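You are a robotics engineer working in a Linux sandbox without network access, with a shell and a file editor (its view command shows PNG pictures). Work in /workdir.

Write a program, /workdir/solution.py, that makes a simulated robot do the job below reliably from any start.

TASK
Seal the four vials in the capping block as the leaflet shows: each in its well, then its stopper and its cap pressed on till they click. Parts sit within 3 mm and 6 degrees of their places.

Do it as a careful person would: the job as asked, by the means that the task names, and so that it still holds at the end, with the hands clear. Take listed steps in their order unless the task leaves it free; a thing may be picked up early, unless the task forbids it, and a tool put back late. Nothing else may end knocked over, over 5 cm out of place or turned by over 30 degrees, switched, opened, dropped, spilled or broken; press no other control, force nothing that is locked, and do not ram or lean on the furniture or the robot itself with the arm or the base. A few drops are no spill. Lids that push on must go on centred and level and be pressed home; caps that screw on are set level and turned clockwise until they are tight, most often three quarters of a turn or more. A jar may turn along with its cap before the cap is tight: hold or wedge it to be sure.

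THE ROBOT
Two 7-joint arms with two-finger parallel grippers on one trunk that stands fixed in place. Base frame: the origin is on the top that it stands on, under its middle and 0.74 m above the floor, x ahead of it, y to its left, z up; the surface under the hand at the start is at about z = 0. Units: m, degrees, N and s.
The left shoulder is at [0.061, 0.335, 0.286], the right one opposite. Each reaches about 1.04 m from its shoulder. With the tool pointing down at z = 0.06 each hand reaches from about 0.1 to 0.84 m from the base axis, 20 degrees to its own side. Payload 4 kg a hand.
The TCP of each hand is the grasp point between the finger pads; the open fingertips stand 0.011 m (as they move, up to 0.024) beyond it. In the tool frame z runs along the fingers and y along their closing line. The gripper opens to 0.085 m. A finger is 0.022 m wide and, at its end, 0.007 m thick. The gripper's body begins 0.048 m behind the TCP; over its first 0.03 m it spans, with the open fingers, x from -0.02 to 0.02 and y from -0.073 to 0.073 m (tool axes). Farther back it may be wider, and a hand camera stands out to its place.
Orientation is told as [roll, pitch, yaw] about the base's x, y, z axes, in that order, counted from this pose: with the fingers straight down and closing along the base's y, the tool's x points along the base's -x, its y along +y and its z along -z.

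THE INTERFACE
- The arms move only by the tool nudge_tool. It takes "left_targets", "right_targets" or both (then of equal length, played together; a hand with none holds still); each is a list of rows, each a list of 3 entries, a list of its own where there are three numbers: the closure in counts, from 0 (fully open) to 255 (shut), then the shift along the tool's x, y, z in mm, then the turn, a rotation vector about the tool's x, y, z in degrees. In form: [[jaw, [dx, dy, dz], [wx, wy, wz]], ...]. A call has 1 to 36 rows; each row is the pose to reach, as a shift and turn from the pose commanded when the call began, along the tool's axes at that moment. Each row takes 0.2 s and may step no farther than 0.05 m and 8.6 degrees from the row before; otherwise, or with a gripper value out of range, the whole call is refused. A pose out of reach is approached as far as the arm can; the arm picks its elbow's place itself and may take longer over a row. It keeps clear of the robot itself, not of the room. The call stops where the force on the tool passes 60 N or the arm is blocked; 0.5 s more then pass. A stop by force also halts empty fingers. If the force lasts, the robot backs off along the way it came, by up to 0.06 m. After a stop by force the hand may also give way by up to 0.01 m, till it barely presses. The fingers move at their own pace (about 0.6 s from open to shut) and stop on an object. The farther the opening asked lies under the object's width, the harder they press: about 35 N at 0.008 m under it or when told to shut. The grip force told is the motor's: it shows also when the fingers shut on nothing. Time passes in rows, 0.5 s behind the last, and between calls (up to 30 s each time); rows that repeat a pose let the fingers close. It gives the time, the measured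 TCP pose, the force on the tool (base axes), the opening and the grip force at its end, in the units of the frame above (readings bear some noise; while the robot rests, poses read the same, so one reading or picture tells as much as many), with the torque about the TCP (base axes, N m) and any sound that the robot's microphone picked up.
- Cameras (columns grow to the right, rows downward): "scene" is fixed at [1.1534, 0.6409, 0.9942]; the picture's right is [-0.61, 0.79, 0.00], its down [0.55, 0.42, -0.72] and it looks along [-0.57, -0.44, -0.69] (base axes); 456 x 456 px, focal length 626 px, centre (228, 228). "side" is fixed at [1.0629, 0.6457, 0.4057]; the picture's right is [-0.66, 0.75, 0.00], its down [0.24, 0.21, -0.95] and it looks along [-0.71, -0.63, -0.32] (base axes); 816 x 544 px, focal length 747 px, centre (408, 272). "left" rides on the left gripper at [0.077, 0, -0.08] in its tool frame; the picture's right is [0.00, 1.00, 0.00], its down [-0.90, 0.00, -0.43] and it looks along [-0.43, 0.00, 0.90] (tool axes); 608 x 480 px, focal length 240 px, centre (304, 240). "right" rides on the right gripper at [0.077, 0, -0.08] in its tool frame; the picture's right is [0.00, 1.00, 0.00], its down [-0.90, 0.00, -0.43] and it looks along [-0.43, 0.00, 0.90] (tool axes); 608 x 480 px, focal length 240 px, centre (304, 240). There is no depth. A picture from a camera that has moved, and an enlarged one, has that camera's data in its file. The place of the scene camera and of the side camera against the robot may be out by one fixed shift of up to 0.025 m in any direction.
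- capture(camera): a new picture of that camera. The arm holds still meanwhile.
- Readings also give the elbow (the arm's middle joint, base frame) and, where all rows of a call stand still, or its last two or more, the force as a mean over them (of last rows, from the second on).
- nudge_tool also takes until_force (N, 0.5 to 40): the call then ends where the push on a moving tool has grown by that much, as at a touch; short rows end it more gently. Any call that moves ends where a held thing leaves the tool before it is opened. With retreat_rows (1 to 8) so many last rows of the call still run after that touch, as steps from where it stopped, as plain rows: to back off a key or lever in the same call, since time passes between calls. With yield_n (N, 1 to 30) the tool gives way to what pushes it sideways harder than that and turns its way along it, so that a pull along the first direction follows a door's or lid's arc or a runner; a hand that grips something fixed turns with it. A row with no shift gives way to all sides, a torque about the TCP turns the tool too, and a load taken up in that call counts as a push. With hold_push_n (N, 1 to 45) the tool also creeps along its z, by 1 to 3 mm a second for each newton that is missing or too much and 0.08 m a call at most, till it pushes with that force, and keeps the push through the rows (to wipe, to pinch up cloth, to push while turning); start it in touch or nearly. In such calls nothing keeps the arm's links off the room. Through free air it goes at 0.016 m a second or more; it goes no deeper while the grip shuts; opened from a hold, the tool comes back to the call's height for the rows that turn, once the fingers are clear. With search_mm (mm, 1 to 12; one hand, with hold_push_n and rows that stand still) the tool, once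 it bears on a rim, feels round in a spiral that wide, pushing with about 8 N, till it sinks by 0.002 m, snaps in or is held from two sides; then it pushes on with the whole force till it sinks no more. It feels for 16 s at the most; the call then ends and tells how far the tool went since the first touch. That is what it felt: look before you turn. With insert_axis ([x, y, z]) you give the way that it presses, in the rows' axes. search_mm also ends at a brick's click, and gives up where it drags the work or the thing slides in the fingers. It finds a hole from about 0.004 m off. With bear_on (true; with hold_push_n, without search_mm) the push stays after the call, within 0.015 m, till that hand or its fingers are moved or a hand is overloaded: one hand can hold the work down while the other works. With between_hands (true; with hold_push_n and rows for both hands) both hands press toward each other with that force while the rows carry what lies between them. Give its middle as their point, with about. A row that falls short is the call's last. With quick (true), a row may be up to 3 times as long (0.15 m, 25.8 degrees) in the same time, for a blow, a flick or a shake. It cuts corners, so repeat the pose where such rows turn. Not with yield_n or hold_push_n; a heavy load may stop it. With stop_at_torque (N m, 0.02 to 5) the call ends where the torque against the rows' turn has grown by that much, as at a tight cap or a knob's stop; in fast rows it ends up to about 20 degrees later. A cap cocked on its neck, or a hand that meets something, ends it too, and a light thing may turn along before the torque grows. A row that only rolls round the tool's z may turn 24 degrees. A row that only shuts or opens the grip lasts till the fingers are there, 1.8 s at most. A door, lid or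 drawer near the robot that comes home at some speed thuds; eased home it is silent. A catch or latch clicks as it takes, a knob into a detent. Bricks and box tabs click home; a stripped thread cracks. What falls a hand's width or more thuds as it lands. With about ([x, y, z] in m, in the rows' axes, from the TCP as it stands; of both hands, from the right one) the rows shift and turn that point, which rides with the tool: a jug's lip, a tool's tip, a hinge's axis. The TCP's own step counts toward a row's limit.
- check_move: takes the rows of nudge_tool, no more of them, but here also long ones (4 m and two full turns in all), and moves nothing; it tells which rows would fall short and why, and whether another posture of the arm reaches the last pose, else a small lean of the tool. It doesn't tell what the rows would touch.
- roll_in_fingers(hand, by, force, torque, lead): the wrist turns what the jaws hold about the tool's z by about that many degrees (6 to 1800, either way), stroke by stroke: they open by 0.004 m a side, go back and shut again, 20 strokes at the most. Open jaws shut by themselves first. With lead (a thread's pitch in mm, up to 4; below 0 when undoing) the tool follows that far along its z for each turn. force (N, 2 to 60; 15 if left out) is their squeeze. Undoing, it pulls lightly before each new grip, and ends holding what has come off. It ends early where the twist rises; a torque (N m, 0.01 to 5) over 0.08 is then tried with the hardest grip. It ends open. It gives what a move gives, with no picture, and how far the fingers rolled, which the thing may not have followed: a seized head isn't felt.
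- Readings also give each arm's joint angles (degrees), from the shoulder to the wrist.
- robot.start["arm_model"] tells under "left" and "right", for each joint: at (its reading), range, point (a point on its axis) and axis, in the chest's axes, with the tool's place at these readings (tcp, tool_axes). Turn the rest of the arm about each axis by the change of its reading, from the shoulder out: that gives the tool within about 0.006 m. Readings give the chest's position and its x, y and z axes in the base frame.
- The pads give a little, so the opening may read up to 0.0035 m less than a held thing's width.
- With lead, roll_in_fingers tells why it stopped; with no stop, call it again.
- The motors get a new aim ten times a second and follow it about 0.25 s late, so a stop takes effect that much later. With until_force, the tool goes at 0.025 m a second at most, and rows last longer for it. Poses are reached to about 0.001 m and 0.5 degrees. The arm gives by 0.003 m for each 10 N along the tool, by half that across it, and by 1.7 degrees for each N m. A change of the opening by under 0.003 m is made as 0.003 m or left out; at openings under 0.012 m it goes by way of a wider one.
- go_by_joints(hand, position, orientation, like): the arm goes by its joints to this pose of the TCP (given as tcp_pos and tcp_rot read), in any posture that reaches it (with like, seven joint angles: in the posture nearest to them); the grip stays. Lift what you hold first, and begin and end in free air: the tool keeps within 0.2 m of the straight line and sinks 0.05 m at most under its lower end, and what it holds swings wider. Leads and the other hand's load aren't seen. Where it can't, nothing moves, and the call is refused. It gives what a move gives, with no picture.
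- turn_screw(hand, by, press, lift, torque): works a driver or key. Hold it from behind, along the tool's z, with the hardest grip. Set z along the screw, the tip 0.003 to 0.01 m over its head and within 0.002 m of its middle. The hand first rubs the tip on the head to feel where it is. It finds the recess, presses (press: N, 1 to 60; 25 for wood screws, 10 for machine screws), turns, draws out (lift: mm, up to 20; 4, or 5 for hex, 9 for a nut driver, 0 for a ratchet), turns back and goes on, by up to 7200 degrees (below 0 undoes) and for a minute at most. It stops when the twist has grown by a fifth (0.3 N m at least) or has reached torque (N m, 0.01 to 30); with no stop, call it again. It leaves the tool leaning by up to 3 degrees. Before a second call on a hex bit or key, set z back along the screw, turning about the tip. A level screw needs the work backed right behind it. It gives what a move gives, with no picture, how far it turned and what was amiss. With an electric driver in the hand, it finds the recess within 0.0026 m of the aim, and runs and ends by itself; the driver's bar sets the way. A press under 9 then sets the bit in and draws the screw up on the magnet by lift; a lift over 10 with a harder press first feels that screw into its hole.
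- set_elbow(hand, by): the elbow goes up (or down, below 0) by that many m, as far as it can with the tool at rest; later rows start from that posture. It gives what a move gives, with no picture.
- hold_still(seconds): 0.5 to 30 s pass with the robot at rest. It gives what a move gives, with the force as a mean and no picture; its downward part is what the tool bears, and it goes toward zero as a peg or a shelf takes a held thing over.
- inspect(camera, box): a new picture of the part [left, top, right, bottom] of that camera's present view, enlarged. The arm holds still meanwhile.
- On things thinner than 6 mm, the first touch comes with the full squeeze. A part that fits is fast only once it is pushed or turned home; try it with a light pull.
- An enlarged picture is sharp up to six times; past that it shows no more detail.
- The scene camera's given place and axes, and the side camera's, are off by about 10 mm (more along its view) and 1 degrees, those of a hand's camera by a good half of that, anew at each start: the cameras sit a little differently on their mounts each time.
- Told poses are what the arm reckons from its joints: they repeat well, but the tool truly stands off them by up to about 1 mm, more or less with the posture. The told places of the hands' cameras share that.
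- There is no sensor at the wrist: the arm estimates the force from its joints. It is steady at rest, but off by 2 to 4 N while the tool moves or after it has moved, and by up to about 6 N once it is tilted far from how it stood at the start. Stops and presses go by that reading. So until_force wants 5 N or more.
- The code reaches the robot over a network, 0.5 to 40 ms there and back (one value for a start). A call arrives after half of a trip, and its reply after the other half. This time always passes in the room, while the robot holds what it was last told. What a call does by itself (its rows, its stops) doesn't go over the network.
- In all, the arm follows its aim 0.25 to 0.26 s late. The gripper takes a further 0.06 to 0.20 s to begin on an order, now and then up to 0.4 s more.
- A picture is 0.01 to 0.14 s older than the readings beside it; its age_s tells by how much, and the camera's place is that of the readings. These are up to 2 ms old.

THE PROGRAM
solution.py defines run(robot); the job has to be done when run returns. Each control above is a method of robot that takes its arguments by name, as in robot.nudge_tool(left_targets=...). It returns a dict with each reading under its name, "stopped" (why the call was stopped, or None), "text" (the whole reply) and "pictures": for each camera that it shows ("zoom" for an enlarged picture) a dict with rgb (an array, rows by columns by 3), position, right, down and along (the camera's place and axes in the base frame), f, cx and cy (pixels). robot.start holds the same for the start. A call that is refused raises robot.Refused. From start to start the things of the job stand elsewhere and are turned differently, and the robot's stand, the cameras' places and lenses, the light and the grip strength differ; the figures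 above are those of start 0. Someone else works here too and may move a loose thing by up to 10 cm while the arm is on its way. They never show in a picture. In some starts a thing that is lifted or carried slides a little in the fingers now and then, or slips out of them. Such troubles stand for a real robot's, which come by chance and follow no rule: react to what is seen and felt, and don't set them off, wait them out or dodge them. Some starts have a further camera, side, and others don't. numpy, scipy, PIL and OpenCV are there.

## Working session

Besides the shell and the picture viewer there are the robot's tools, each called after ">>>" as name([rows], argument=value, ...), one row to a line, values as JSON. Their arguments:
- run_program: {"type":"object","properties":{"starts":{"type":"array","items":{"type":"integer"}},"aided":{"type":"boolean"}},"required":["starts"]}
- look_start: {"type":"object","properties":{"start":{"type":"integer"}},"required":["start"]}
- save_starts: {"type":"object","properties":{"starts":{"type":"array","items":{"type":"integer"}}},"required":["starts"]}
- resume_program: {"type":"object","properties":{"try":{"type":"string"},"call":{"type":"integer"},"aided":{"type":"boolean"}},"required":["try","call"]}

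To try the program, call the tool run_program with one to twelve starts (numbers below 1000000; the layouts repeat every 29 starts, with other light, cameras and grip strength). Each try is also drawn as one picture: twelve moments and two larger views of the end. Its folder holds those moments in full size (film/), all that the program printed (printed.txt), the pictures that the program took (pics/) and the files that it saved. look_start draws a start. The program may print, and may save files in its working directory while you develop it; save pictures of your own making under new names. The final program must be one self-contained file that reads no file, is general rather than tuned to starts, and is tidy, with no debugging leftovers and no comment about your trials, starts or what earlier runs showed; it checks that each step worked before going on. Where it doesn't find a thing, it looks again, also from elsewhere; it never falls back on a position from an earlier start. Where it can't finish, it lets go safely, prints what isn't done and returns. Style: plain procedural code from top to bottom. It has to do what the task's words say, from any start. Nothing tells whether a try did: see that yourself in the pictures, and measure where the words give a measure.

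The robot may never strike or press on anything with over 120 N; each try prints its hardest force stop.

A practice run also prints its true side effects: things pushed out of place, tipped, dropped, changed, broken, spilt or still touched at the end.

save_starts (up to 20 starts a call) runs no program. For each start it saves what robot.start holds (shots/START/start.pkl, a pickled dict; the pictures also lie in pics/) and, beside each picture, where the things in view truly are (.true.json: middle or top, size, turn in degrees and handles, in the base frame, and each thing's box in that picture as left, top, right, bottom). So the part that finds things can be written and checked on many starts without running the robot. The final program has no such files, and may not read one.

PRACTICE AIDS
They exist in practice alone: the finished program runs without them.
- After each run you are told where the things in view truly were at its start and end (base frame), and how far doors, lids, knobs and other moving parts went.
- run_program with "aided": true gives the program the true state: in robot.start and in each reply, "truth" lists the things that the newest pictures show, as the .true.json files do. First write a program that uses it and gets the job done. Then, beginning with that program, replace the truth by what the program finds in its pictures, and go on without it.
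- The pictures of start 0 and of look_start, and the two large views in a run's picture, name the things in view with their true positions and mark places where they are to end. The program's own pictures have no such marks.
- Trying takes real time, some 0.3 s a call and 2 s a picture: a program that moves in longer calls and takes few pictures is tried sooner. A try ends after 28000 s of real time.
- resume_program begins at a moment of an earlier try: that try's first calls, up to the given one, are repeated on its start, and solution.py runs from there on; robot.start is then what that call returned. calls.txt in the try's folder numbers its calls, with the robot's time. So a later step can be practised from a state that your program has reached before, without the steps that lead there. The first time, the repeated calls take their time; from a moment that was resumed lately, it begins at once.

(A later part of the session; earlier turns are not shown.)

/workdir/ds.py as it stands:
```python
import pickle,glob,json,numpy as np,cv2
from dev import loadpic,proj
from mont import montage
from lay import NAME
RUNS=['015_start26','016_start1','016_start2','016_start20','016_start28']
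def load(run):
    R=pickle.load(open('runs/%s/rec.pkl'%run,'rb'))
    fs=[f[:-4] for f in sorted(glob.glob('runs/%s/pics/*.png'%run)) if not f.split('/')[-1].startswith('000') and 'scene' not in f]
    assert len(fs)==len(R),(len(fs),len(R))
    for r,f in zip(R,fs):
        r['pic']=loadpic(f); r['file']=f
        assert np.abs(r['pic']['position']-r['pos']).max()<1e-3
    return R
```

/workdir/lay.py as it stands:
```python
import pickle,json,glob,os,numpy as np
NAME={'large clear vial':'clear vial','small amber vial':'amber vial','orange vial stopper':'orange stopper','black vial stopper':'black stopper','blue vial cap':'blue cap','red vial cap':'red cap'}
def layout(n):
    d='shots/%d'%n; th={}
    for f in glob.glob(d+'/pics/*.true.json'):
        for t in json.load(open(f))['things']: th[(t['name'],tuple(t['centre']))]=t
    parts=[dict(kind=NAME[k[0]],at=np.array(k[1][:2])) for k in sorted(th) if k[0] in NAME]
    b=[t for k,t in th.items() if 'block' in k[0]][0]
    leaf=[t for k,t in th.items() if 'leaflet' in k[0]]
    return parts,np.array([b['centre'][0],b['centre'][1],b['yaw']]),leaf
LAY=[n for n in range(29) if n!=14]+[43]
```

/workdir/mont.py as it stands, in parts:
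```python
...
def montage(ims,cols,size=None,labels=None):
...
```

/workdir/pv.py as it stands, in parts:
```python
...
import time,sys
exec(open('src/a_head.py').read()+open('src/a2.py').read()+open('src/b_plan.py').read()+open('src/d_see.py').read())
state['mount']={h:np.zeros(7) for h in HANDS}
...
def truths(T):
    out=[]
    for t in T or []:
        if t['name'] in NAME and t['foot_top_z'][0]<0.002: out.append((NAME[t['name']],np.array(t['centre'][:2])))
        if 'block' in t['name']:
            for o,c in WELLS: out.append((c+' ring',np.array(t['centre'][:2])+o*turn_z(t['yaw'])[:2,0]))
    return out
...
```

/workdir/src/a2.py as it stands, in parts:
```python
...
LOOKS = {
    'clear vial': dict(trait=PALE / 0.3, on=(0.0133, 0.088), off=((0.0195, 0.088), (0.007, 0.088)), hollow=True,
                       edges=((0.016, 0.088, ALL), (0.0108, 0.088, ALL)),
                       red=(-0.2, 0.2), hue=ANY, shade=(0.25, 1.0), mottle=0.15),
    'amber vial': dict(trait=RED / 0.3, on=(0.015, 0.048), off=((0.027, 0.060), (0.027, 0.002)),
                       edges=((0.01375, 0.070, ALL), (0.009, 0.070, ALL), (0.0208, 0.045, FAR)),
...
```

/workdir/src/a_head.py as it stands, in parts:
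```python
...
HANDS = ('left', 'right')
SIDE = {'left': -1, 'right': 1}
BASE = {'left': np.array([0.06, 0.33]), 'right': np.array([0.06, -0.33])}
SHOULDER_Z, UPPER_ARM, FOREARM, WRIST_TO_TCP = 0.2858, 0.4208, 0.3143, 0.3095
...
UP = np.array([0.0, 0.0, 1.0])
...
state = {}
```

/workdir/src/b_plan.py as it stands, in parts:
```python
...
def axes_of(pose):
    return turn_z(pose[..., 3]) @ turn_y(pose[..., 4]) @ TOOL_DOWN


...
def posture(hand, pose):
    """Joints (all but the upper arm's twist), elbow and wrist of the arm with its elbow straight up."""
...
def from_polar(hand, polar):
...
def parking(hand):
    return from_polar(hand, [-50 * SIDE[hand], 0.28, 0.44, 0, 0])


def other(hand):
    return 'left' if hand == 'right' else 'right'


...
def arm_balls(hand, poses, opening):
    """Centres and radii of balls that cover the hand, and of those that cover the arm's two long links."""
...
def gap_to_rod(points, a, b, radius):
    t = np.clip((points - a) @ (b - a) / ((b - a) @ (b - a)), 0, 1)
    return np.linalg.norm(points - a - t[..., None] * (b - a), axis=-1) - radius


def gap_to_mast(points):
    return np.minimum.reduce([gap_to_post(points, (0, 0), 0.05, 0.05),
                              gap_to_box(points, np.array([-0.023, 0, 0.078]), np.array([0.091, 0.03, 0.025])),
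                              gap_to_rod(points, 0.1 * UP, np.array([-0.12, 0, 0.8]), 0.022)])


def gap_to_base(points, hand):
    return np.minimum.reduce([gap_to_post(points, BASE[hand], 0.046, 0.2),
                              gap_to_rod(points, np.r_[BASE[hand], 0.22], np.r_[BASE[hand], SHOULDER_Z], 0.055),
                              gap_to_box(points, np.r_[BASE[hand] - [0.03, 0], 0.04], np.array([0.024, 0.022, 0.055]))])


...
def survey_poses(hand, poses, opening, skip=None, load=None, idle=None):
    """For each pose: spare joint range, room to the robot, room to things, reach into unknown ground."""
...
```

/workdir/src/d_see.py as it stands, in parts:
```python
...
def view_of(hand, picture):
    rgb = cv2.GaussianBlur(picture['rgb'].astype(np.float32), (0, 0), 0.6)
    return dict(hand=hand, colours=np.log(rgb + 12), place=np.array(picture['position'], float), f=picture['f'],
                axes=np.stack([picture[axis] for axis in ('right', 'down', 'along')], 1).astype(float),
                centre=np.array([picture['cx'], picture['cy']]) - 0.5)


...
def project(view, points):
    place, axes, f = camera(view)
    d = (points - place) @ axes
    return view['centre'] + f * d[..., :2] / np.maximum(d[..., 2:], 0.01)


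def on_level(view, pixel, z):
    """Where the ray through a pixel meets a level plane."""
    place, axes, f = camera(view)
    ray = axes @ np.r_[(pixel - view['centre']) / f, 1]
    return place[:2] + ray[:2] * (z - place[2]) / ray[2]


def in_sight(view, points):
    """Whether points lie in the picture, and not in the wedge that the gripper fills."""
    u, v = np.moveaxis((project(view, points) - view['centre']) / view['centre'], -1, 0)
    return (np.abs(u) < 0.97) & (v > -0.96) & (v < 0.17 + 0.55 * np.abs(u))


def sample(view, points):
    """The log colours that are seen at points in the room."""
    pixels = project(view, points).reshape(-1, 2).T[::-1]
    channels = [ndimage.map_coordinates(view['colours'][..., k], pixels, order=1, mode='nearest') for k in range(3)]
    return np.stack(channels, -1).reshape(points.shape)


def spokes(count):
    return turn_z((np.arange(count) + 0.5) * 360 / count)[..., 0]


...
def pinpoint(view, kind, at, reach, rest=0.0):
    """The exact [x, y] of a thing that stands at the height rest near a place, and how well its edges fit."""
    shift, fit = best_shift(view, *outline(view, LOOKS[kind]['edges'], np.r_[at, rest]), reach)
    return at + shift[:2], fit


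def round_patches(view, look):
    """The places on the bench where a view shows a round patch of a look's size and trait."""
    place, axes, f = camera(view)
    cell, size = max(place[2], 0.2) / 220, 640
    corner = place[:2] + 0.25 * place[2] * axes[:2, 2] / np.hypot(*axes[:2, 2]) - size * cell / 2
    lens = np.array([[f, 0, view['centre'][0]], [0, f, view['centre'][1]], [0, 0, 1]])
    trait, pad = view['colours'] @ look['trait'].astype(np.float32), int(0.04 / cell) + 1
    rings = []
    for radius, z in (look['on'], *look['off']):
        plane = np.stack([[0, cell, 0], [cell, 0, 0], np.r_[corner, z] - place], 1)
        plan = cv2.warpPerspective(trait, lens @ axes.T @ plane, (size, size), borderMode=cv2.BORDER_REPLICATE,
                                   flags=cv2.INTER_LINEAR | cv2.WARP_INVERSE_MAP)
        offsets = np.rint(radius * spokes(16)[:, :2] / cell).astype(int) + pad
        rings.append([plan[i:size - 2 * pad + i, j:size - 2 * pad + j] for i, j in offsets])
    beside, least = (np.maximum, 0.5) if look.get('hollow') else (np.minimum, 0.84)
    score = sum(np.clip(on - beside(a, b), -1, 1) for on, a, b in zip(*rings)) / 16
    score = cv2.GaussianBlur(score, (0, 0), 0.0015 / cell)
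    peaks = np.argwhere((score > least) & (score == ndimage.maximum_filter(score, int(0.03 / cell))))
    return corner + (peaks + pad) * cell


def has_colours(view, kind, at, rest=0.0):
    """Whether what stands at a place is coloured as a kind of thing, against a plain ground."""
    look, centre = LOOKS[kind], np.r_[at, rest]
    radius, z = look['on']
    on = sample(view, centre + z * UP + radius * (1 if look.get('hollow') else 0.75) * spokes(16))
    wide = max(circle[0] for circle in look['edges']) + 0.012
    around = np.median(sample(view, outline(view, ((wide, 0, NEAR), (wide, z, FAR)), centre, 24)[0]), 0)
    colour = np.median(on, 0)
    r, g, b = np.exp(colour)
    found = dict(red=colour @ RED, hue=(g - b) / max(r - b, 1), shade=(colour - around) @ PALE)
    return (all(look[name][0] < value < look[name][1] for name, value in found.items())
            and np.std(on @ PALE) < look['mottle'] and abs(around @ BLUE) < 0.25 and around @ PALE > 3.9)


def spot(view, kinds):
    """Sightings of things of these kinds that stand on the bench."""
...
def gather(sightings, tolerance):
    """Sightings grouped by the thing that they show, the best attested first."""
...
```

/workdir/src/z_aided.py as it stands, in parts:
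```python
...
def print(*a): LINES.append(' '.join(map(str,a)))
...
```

```bash
cd /workdir && cat > m1.py <<'E'
import pickle
exec(open('src/a_head.py').read()+open('src/b_plan.py').read())
np.set_printoptions(precision=0,suppress=True,linewidth=170)
O=pickle.load(open('runs/018_start0/margin.pkl','rb'))
state.update(block=None,parts=[],done=[0]*4)
from collections import Counter
print(Counter((o['which'],o['why']) for o in O))
L=[]
for o in O:
    h=o['h']; state['pose']={other(h):o['idle']}
    k=o['row']
    if k is None: k=len(o['P'])-1
    p=o['P'][k:k+1]
    pts,rad,links,lr=arm_balls(h,p,0.05); pts=pts[0]; links=links[0]
    sh=np.r_[BASE[other(h)],SHOULDER_Z]; el=posture(other(h),o['idle'])[1]
    if o['which']=='other': g=lambda x:np.array([gap_to_base(x,other(h)),gap_to_rod(x,sh,el,0.056)])
    elif o['which']=='mast': g=lambda x:np.array([gap_to_mast(x)]*2)
    else: g=lambda x:np.array([gap_to_base(x,h)]*2)
    G=g(pts)-rad; GL=g(links)-lr
    parts=[G[:,:18].min(),G[:,18:23].min(),G[:,23:25].min(),G[:,25:].min(),GL[:,6:].min()]
    body=survey_poses(h,p,0.05)[1][0]+o['short']*0.8
    L.append((o['which'],-body,'%s %s r%d %s body %.0f fing/body/wrist/cam/fore %s z%.2f t%d'%(o['which'],h[0],k-o['n0'],o['why'][-14:],body*1000,(np.array(parts)+o['short']*0.8)*1000,p[0,2],p[0,4])))
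for w in ('other','mast','own'):
    X=sorted(l for l in L if l[0]==w)
    print(w,len(X),np.percentile([-l[1]*1000 for l in X],[0,25,50,75,90]))
    for l in X[:(22 if w=='other' else 7)]: print(l[2])
E
python3 m1.py
```

```text
Counter({(np.str_('other'), 'the arm would meet the other arm'): 55, (np.str_('other'), "the arm would meet the robot's body"): 51, (np.str_('mast'), "the arm would meet the robot's body"): 30, (np.str_('mast'), ''): 4})
other 106 [-49.  -2.   5.  10.  13.]
other r r6 e robot's body body 17 fing/body/wrist/cam/fore [17. 21. 20. 35. 41.] z0.06 t-24
other r r9 e robot's body body 16 fing/body/wrist/cam/fore [ 16.  37. 105.  23. 132.] z0.12 t33
other r r9 e robot's body body 16 fing/body/wrist/cam/fore [ 16.  38.  80.  40. 101.] z0.03 t-24
other r r9 e robot's body body 15 fing/body/wrist/cam/fore [15. 37. 79. 41. 93.] z0.03 t-24
other r r9 e robot's body body 15 fing/body/wrist/cam/fore [ 15.  43. 104.  50. 140.] z0.06 t-33
other r r10 e robot's body body 15 fing/body/wrist/cam/fore [15. 28. 86. 27. 81.] z0.12 t-24
other l r7 e robot's body body 14 fing/body/wrist/cam/fore [14. 28. 17. 17. 30.] z0.06 t0
other r r10 e robot's body body 14 fing/body/wrist/cam/fore [14. 22. 38. 19. 44.] z0.06 t-12
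other l r11 e robot's body body 14 fing/body/wrist/cam/fore [ 14.  40. 131.  31. 150.] z0.12 t-33
other r r10 e robot's body body 13 fing/body/wrist/cam/fore [ 13.  41. 111.  26. 123.] z0.03 t33
other r r8 e robot's body body 13 fing/body/wrist/cam/fore [ 13.  35.  92.  20. 131.] z0.12 t33
other l r12 e robot's body body 13 fing/body/wrist/cam/fore [16. 25. 84. 13. 91.] z0.03 t-24
other l r6 e robot's body body 12 fing/body/wrist/cam/fore [12. 27. 27. 40. 77.] z0.12 t-24
other l r8 e robot's body body 12 fing/body/wrist/cam/fore [12. 40. 66. 18. 97.] z0.06 t24
other l r10 e robot's body body 12 fing/body/wrist/cam/fore [ 12.  41. 114.  41. 116.] z0.03 t-33
other l r8  the other arm body 12 fing/body/wrist/cam/fore [ 12.  33.  82.  37. 122.] z0.25 t-24
other r r10  the other arm body 11 fing/body/wrist/cam/fore [11. 16. 30. 12. 87.] z0.17 t-12
other l r11 e robot's body body 11 fing/body/wrist/cam/fore [ 11.  39. 127.  31. 146.] z0.12 t-33
other l r8 e robot's body body 11 fing/body/wrist/cam/fore [15. 24. 11. 11. 25.] z0.03 t0
other r r7 e robot's body body 11 fing/body/wrist/cam/fore [ 11.  33.  56.  21. 100.] z0.12 t24
other r r8 e robot's body body 10 fing/body/wrist/cam/fore [10. 34. 36. 19. 52.] z0.06 t12
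other l r9 e robot's body body 10 fing/body/wrist/cam/fore [ 10.  26.  70.  32. 108.] z0.12 t-24
mast 34 [-31. -17. -12.  -5.  -1.]
mast r r16 e robot's body body -1 fing/body/wrist/cam/fore [ -1.  35. 155.  30. 176.] z0.12 t-33
mast r r16  body -1 fing/body/wrist/cam/fore [16.  8. 31. -1. 60.] z0.25 t0
mast l r14 e robot's body body -1 fing/body/wrist/cam/fore [ -1.  29. 100.  37.  65.] z0.12 t-24
mast r r15 e robot's body body -1 fing/body/wrist/cam/fore [ -1.  45. 162.  43. 185.] z0.12 t-33
mast r r15 e robot's body body -1 fing/body/wrist/cam/fore [ -1.  43. 162.  13. 183.] z0.12 t33
mast l r13 e robot's body body -2 fing/body/wrist/cam/fore [ -2.   7. 174.  22. 193.] z0.03 t33
mast r r14 e robot's body body -2 fing/body/wrist/cam/fore [ -2.  32. 130.  42. 100.] z0.12 t-33Traceback (most recent call last):
  File "/workdir/m1.py", line 25, in <module>
    print(w,len(X),np.percentile([-l[1]*1000 for l in X],[0,25,50,75,90]))
                   ~~~~~~~~~~~~~^^^^^^^^^^^^^^^^^^^^^^^^^^^^^^^^^^^^^^^^^
    return _quantile_unchecked(
        a, q, axis, out, overwrite_input, method, keepdims, weights)
    return _ureduce(a,
                    func=_quantile_ureduce_func,
    ...<5 lines>...
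                    overwrite_input=overwrite_input,
                    method=method)
    r = func(a, **kwargs)
    result = _quantile(arr,
                       quantiles=q,
    ...<2 lines>...
                       out=out,
                       weights=wgt)
    slices_having_nans = np.isnan(arr[-1, ...])
                                  ~~~^^^^^^^^^
IndexError: index -1 is out of bounds for axis 0 with size 0
```

```bash
cd /workdir && cat > p7.py <<'E'
from pv import *
M=pickle.load(open('mounts7.pkl','rb'))
ims=[];labs=[]
def crop(r,u,lab,s=60):
    im=cv2.copyMakeBorder(r['pic']['rgb'][...,::-1],100,100,100,100,0); u=u.astype(int)+100
    im=cv2.resize(im[u[1]-s:u[1]+s,u[0]-s:u[0]+s],(240,240)); cv2.circle(im,(120,120),2,(0,255,0),-1); ims.append(im); labs.append(lab)
R=load('016_start2'); state['mount']=M['016_start2']
S=[dict(s,r=r) for r in R[:12] for s in spot(view_of(r['hand'],r['pic']),['black stopper'])]
for s in gather(S,0.008)[2]['seen']: crop(s['r'],s['pixel'],'fp')
R=load('016_start28'); state['mount']=M['016_start28']; r=R[28]; v=view_of(r['hand'],r['pic'])
c=min([c for kk,c in truths(r['truth']) if kk=='amber vial'],key=lambda c:np.hypot(*(c-r['tool'][0][:2])))
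print(c,r['tool'][0],round_patches(v,LOOKS['amber vial']),has_colours(v,'amber vial',c),pinpoint(v,'amber vial',c,0.004))
crop(r,project(v,np.r_[c,0.05]),'amber',90)
R=load('016_start1'); state['mount']=M['016_start1']
for i,u in ((9,(455,200)),(9,(470,60)),(6,(90,200)),(6,(140,330))):
    v=view_of('right',R[i]['pic']); print('wall',on_level(v,np.array(u),-0.74))
cv2.imwrite('v/c.png',montage(ims+[cv2.resize(R[i]['pic']['rgb'][...,::-1],(240,240)) for i in(6,9)],6,size=(240,240),labels=labs+['','']))
E
python3 p7.py
```

```text
[0.264 0.419] [0.257 0.394 0.145] [[-0.056  0.364]
 [-0.056  0.365]
 [-0.056  0.366]
 [-0.056  0.367]
 [-0.056  0.368]
 [-0.055  0.364]
 [-0.055  0.365]
 [-0.055  0.366]
 [-0.055  0.367]
 [-0.055  0.368]
 [-0.055  0.369]
 [-0.053  0.365]
 [-0.053  0.366]
 [-0.053  0.367]
 [-0.053  0.368]
 [-0.052  0.365]
 [-0.052  0.366]
 [-0.052  0.367]
 [-0.052  0.368]
 [ 0.264  0.419]
 [ 0.356  0.508]] False (array([0.264, 0.42 ]), np.float32(0.6476156))
wall [-0.03  -0.931]
wall [ 0.553 -0.918]
wall [ 0.46  -1.292]
wall [ 1.318 -1.413]
```

View /workdir/v/c.png

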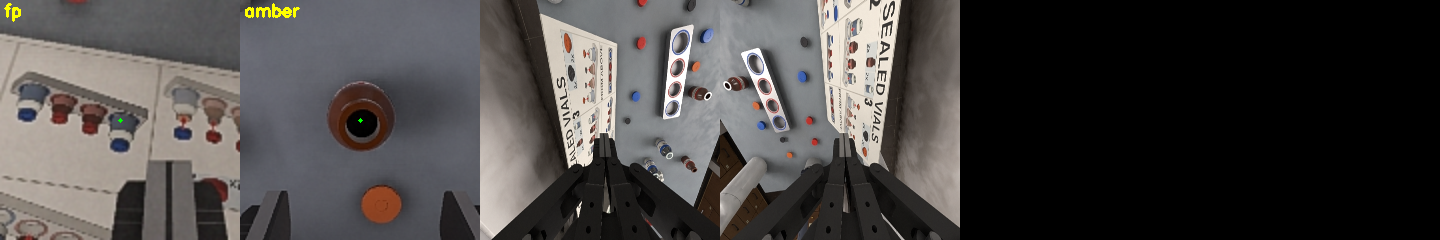

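```bash
cd /workdir && python3 - <<'E'
from pv import *
M=pickle.load(open('mounts7.pkl','rb'))
ims=[]
for run,ii in (('016_start1',(6,9)),('016_start28',(0,6,8,11))):
  R=load(run); state['mount']=M[run]
  for i in ii:
    v=view_of(R[i]['hand'],R[i]['pic']); im=(255*(R[i]['pic']['rgb'][...,::-1]/255.)**0.6).astype(np.uint8).copy()
    for a in np.arange(-2,2.1,0.25):
        for b in np.arange(-2,2.1,0.25):
            P=np.array([a,b,-0.74])
            if in_sight(v,P):
                u=project(v,P).astype(int); cv2.circle(im,tuple(u.tolist()),2,(0,255,255),-1)
                if (a*4)%2==0 and (b*4)%2==0: cv2.putText(im,'%.1f,%.1f'%(a,b),(u[0]+3,u[1]),0,0.38,(0,255,0),1)
    ims.append(im)
cv2.imwrite('v/c.png',montage(ims,3,size=(608,480)))
E
```

```text
(no output)
```

View /workdir/v/c.png

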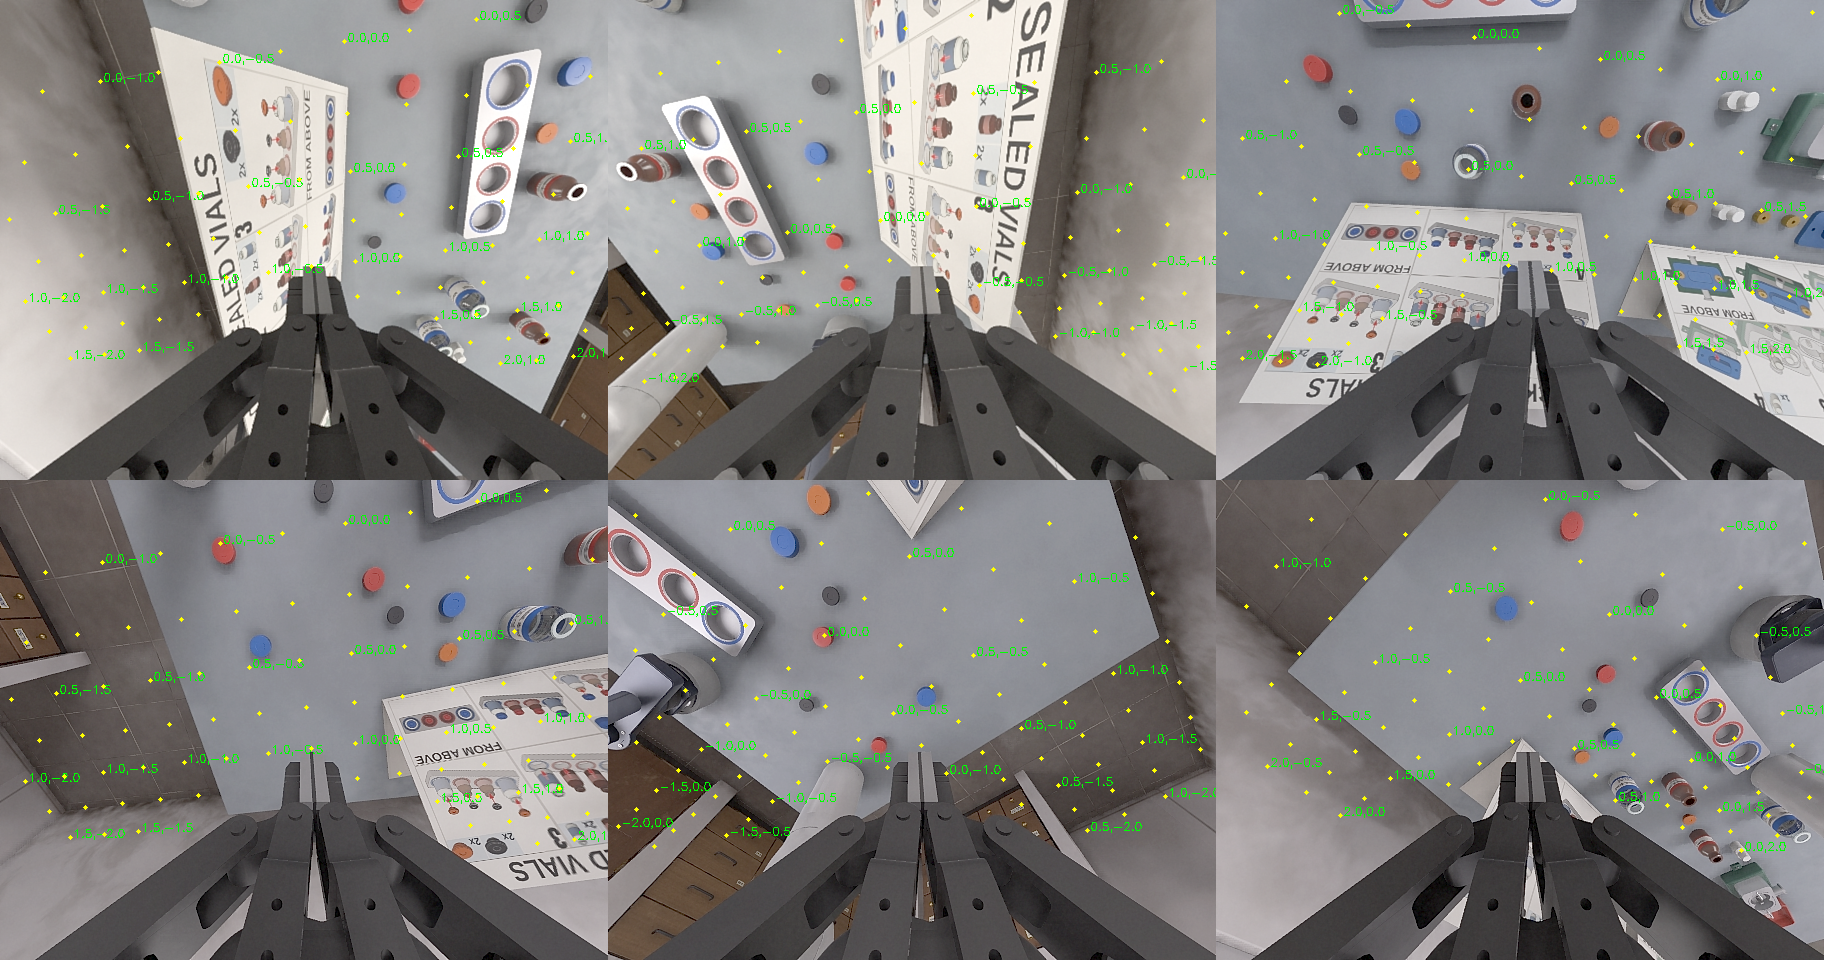

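```bash
cd /workdir && cat > p8.py <<'E'
from pv import *
from lay import *
CAMAX=np.array([[0,1,0],[-0.9,0,-0.43],[-0.43,0,0.9]]).T; CAMAX=CAMAX/np.linalg.norm(CAMAX,axis=0)
def views(h,swing,out,z=0.35,rels=np.arange(-150,151,60)):
    V=[]
    for rel in rels:
        p=from_polar(h,[swing*SIDE[h],out,z,rel,0]); A=axes_of(p)
        V.append(dict(hand=h,place=p[:3]+A@[0.077,0,-0.08],axes=A@CAMAX,f=240,centre=np.array([303.5,239.5])))
    return V
def count(V,X):
    P=np.c_[X,np.full(len(X),0.012)]; n=np.zeros(len(X),int)
    for v in V:
        ray=P[:,None]+np.linspace(0,1,40)[:,None]*(v['place']-P)[:,None]
        g=np.minimum.reduce([gap_to_mast(ray),gap_to_base(ray,'left'),gap_to_base(ray,'right')]).min(1)
        n+=in_sight(v,P+0.02*np.c_[v['axes'][:2,2][None].repeat(len(P),0),0*P[:,0]])&in_sight(v,P)&(g>0.012)&(np.hypot(*(X-v['place'][:2]).T)<0.62)
    return n
prim=views('left',22,0.31)+views('right',22,0.31)
extra={(h[0],s,o):views(h,s,o) for h in HANDS for s,o in ((-45,0.33),(-100,0.28),(-150,0.28),(62,0.27),(20,0.55),(125,0.24))}
for n in LAY:
    parts,block,leaf=layout(n); X=np.array([p['at'] for p in parts]); c=count(prim,X)
    for p,k in zip(parts,c):
        if k<3: print(n,p['kind'],p['at'],k,{e:int(count(V,p['at'][None])[0]) for e,V in extra.items() if count(V,p['at'][None])[0]>1})
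state.update(block=None,parts=[],done=[0]*4,pose={h:parking(h) for h in HANDS})
for (h,s,o) in extra:
    h={'l':'left','r':'right'}[h]; P=from_polar(h,[[s*SIDE[h],o,0.35,r,0] for r in range(-150,151,30)]); sv=survey_poses(h,P,0); print(h,s,o,sv[0].min(),sv[1].min())
E
python3 p8.py | cut -c1-200
```

```text
4 blue cap [ 0.117 -0.64 ] 2 {('r', -45, 0.33): 6, ('r', -100, 0.28): 6, ('r', -150, 0.28): 3}
4 orange stopper [ 0.409 -0.756] 2 {('r', -45, 0.33): 5, ('r', -100, 0.28): 3}
4 red cap [ 0.19  -0.726] 1 {('r', -45, 0.33): 6, ('r', -100, 0.28): 6, ('r', -150, 0.28): 2}
12 red cap [-0.096  0.107] 2 {('l', -100, 0.28): 2, ('l', -150, 0.28): 3, ('l', 62, 0.27): 4, ('l', 125, 0.24): 6, ('r', 62, 0.27): 2, ('r', 125, 0.24): 3}
15 black stopper [ 0.131 -0.802] 0 {('r', -45, 0.33): 4, ('r', -100, 0.28): 5, ('r', -150, 0.28): 2}
15 blue cap [ 0.304 -0.775] 0 {('r', -45, 0.33): 6, ('r', -100, 0.28): 3}
15 orange stopper [ 0.23  -0.651] 2 {('r', -45, 0.33): 6, ('r', -100, 0.28): 4, ('r', -150, 0.28): 2, ('r', 62, 0.27): 2}
15 red cap [ 0.149 -0.702] 2 {('r', -45, 0.33): 6, ('r', -100, 0.28): 6, ('r', -150, 0.28): 2}
20 black stopper [ 0.122 -0.637] 2 {('r', -45, 0.33): 6, ('r', -100, 0.28): 6, ('r', -150, 0.28): 3}
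20 blue cap [ 0.072 -0.766] 0 {('r', -45, 0.33): 4, ('r', -100, 0.28): 6, ('r', -150, 0.28): 3}
20 red cap [ 0.167 -0.772] 0 {('r', -45, 0.33): 5, ('r', -100, 0.28): 6, ('r', -150, 0.28): 3}
25 black stopper [-0.033 -0.323] 0 {('l', 62, 0.27): 2, ('r', -100, 0.28): 4, ('r', -150, 0.28): 6, ('r', 62, 0.27): 2, ('r', 125, 0.24): 6}
25 black stopper [ 0.171 -0.721] 1 {('r', -45, 0.33): 6, ('r', -100, 0.28): 6, ('r', -150, 0.28): 2}
25 blue cap [ 0.109 -0.694] 2 {('r', -45, 0.33): 5, ('r', -100, 0.28): 6, ('r', -150, 0.28): 3}
25 blue cap [ 0.23  -0.765] 0 {('r', -45, 0.33): 6, ('r', -100, 0.28): 4}
25 red cap [ 0.287 -0.651] 2 {('r', -45, 0.33): 6, ('r', -100, 0.28): 4, ('r', 62, 0.27): 2}
43 black stopper [-0.053  0.407] 0 {('l', -45, 0.33): 3, ('l', -100, 0.28): 6, ('l', -150, 0.28): 6, ('l', 125, 0.24): 4}
left -45 0.33 8.61287059798649 0.2346637261373015
left -100 0.28 1.7860065711083468 0.1915542448908763
left -150 0.28 1.7860065711083468 0.1915542448908763
left 62 0.27 0.40198288459149545 0.13857484114084764
left 20 0.55 15.286605299301385 0.26019267664003937
left 125 0.24 -3.799360773251273 0.016489679819279738
right -45 0.33 8.61287059798649 0.23466372613730144
right -100 0.28 1.7860065711083468 0.1915542448908763
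right -150 0.28 1.7860065711083468 0.1915542448908763
right 62 0.27 0.40198288459149545 0.13857484114084764
right 20 0.55 15.286605299301385 0.26019267664003937
right 125 0.24 -3.799360773251273 0.016489679819279738
```

```bash
cd /workdir && python3 - <<'E'
s=open('src/d_see.py').read()
s=s.replace("""    on = sample(view, centre + z * UP + radius * (1 if look.get('hollow') else 0.75) * spokes(16))""","""    on = sample(view, centre + z * UP + (radius if look.get('hollow') else radius - 0.002) * spokes(16))""")
s=s.replace("""    beside, least = (np.maximum, 0.5) if look.get('hollow') else (np.minimum, 0.84)
""","""    beside = np.maximum if look.get('hollow') else np.minimum
""").replace("np.clip(on - beside(a, b), -1, 1)","np.clip(on - beside(a, b), 0, 1)").replace("score > least","score > look['least']")
s=s.replace("""    score = cv2.GaussianBlur(score, (0, 0), 0.0015 / cell)
""","""    score = cv2.GaussianBlur(score, (0, 0), 0.0015 / cell)
    state['dbg']=score,corner+pad*cell,cell
""")
open('src/d_see.py','w').write(s)
s=open('src/a2.py').read()
s+="""
for k in LOOKS: LOOKS[k]['least']=0.87 if not LOOKS[k].get('hollow') else 0.62 if k=='clear vial' else 0.3
"""
open('src/a2.py','w').write(s)
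E
cat > p9.py <<'E'
from pv import *
M=pickle.load(open('mounts7.pkl','rb'))
for run in ('016_start1','016_start28'):
    R=load(run); state['mount']=dict(M[run])
    for i,r in enumerate(R):
        if r['tag'] in('calib','place') or (r['tag']=='survey' and i%3==0):
            v=view_of(r['hand'],r['pic']); T=truths(r['truth']); o=[];fp=[]
            for k in('blue ring','red ring'):
                A=round_patches(v,LOOKS[k]); sc,c0,cell=state['dbg']
                val=lambda a: sc[tuple(np.clip(np.rint((a-c0)/cell).astype(int),0,len(sc)-1))]
                C=[c for kk,c in T if kk==k]
                for c in C:
                    if in_sight(v,np.r_[c,0.026]): o.append('%.2f/%.2f'%(max([val(a) for a in A if np.hypot(*(a-c))<0.004]+[0]),pinpoint(v,k,c,0.003)[1]))
                fp+=[(val(a),a,k) for a in A if in_sight(v,np.r_[a,0.026]) and all(np.hypot(*(a-c))>0.004 for c in C)]
            fp.sort(key=lambda x:-x[0])
            print(i,r['tag'],sum(r['done']),' '.join(o),'| fp',len(fp),['%.2f/%.2f'%(s,pinpoint(v,k,a,0.003)[1]) for s,a,k in fp[:3]])
E
python3 p9.py
```

```text
0 survey 0 0.68/0.53 0.78/0.59 0.73/0.54 0.77/0.58 | fp 0 []
3 survey 0 0.82/0.67 0.81/0.62 0.87/0.70 0.87/0.67 | fp 0 []
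6 survey 0 0.44/0.58 0.73/0.69 0.60/0.61 0.66/0.64 | fp 0 []
9 survey 0 0.57/0.65 0.65/0.58 0.72/0.64 0.73/0.60 | fp 0 []
12 calib 0 0.70/0.50 0.90/0.69 0.84/0.66 0.87/0.69 | fp 0 []
13 calib 0 0.87/0.67 0.88/0.64 0.85/0.69 0.86/0.68 | fp 1 ['0.40/0.41']
14 calib 0 0.89/0.68 0.65/0.47 0.86/0.68 0.83/0.64 | fp 0 []
15 calib 0 0.87/0.64 0.90/0.64 0.86/0.67 0.83/0.68 | fp 1 ['0.32/0.43']
19 place 0 0.58/0.53 0.89/0.70 | fp 0 []
25 place 1 0.63/0.55 0.89/0.70 | fp 0 []
31 place 2 0.91/0.67 0.67/0.53 | fp 0 []
37 place 3 0.52/0.53 0.00/0.38 0.00/0.29 | fp 0 []
43 place 4 0.59/0.54 0.57/0.57 0.49/0.54 0.46/0.55 | fp 2 ['0.54/0.44', '0.51/0.41']
50 place 5 0.53/0.53 0.47/0.57 0.54/0.52 0.54/0.56 | fp 1 ['0.48/0.46']
54 calib 6 0.52/0.51 0.55/0.55 0.51/0.54 0.50/0.55 | fp 1 ['0.53/0.46']
55 calib 6 0.55/0.57 0.37/0.44 0.70/0.61 0.49/0.49 | fp 0 []
56 calib 6 0.54/0.54 0.58/0.52 0.49/0.50 0.55/0.54 | fp 1 ['0.41/0.43']
57 calib 6 0.33/0.41 0.56/0.61 0.47/0.48 0.62/0.63 | fp 0 []
61 place 6 0.44/0.54 0.51/0.51 0.50/0.58 0.51/0.57 | fp 1 ['0.42/0.49']
68 place 7 0.48/0.50 0.46/0.40 0.62/0.62 0.52/0.54 | fp 1 ['0.33/0.30']
75 place 8 0.52/0.46 0.00/0.37 | fp 0 []
82 place 9 0.52/0.46 0.52/0.53 0.57/0.57 | fp 0 []
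89 place 10 0.43/0.44 0.51/0.48 0.43/0.37 | fp 0 []
96 place 11 0.50/0.50 0.38/0.38 0.31/0.65 0.53/0.49 | fp 0 []
0 survey 0  | fp 0 []
3 survey 0 0.66/0.59 0.51/0.55 0.00/0.26 | fp 0 []
6 survey 0  | fp 1 ['0.32/0.47']
9 survey 0 0.53/0.67 0.58/0.62 0.64/0.62 0.67/0.62 | fp 1 ['0.30/0.50']
12 calib 0 0.89/0.72 0.88/0.68 0.87/0.73 0.86/0.71 | fp 1 ['0.42/0.48']
13 calib 0 0.88/0.67 0.87/0.73 0.86/0.71 0.87/0.73 | fp 0 []
14 calib 0 0.90/0.66 0.90/0.72 0.87/0.69 0.87/0.72 | fp 1 ['0.36/0.45']
15 calib 0 0.88/0.70 0.89/0.66 0.87/0.71 0.87/0.70 | fp 0 []
19 place 0 0.58/0.57 0.74/0.56 0.60/0.61 0.87/0.70 | fp 0 []
25 place 1 0.54/0.57 0.89/0.72 0.89/0.70 0.62/0.58 | fp 1 ['0.43/0.36']
31 place 2 0.58/0.51 0.75/0.61 0.57/0.57 | fp 0 []
34 calib 3 0.53/0.51 0.90/0.71 0.59/0.58 0.58/0.59 | fp 0 []
35 calib 3 0.50/0.61 0.76/0.59 0.49/0.55 0.49/0.53 | fp 0 []
36 calib 3 0.48/0.57 0.83/0.65 0.47/0.58 0.45/0.55 | fp 0 []
37 calib 3 0.56/0.54 0.89/0.73 0.61/0.60 0.61/0.65 | fp 1 ['0.46/0.47']
41 place 3 0.00/0.31 0.44/0.51 | fp 0 []
47 place 4 0.49/0.54 0.00/0.40 | fp 0 []
54 place 5 0.45/0.57 0.49/0.60 0.36/0.41 | fp 0 []
61 place 6 0.44/0.57 0.47/0.45 0.51/0.54 | fp 1 ['0.33/0.35']
68 place 7 0.39/0.49 0.51/0.58 0.51/0.59 0.50/0.55 | fp 2 ['0.42/0.46', '0.32/0.39']
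75 place 8 0.49/0.52 0.30/0.49 0.48/0.54 0.52/0.54 | fp 1 ['0.34/0.48']
84 place 9 0.51/0.56 0.54/0.60 0.44/0.54 0.52/0.55 | fp 2 ['0.39/0.40', '0.38/0.41']
91 place 10 0.37/0.49 0.51/0.59 0.50/0.58 0.48/0.55 | fp 2 ['0.36/0.43', '0.33/0.40']
98 place 11 0.47/0.50 0.00/0.43 0.49/0.53 0.44/0.53 | fp 1 ['0.34/0.42']
```

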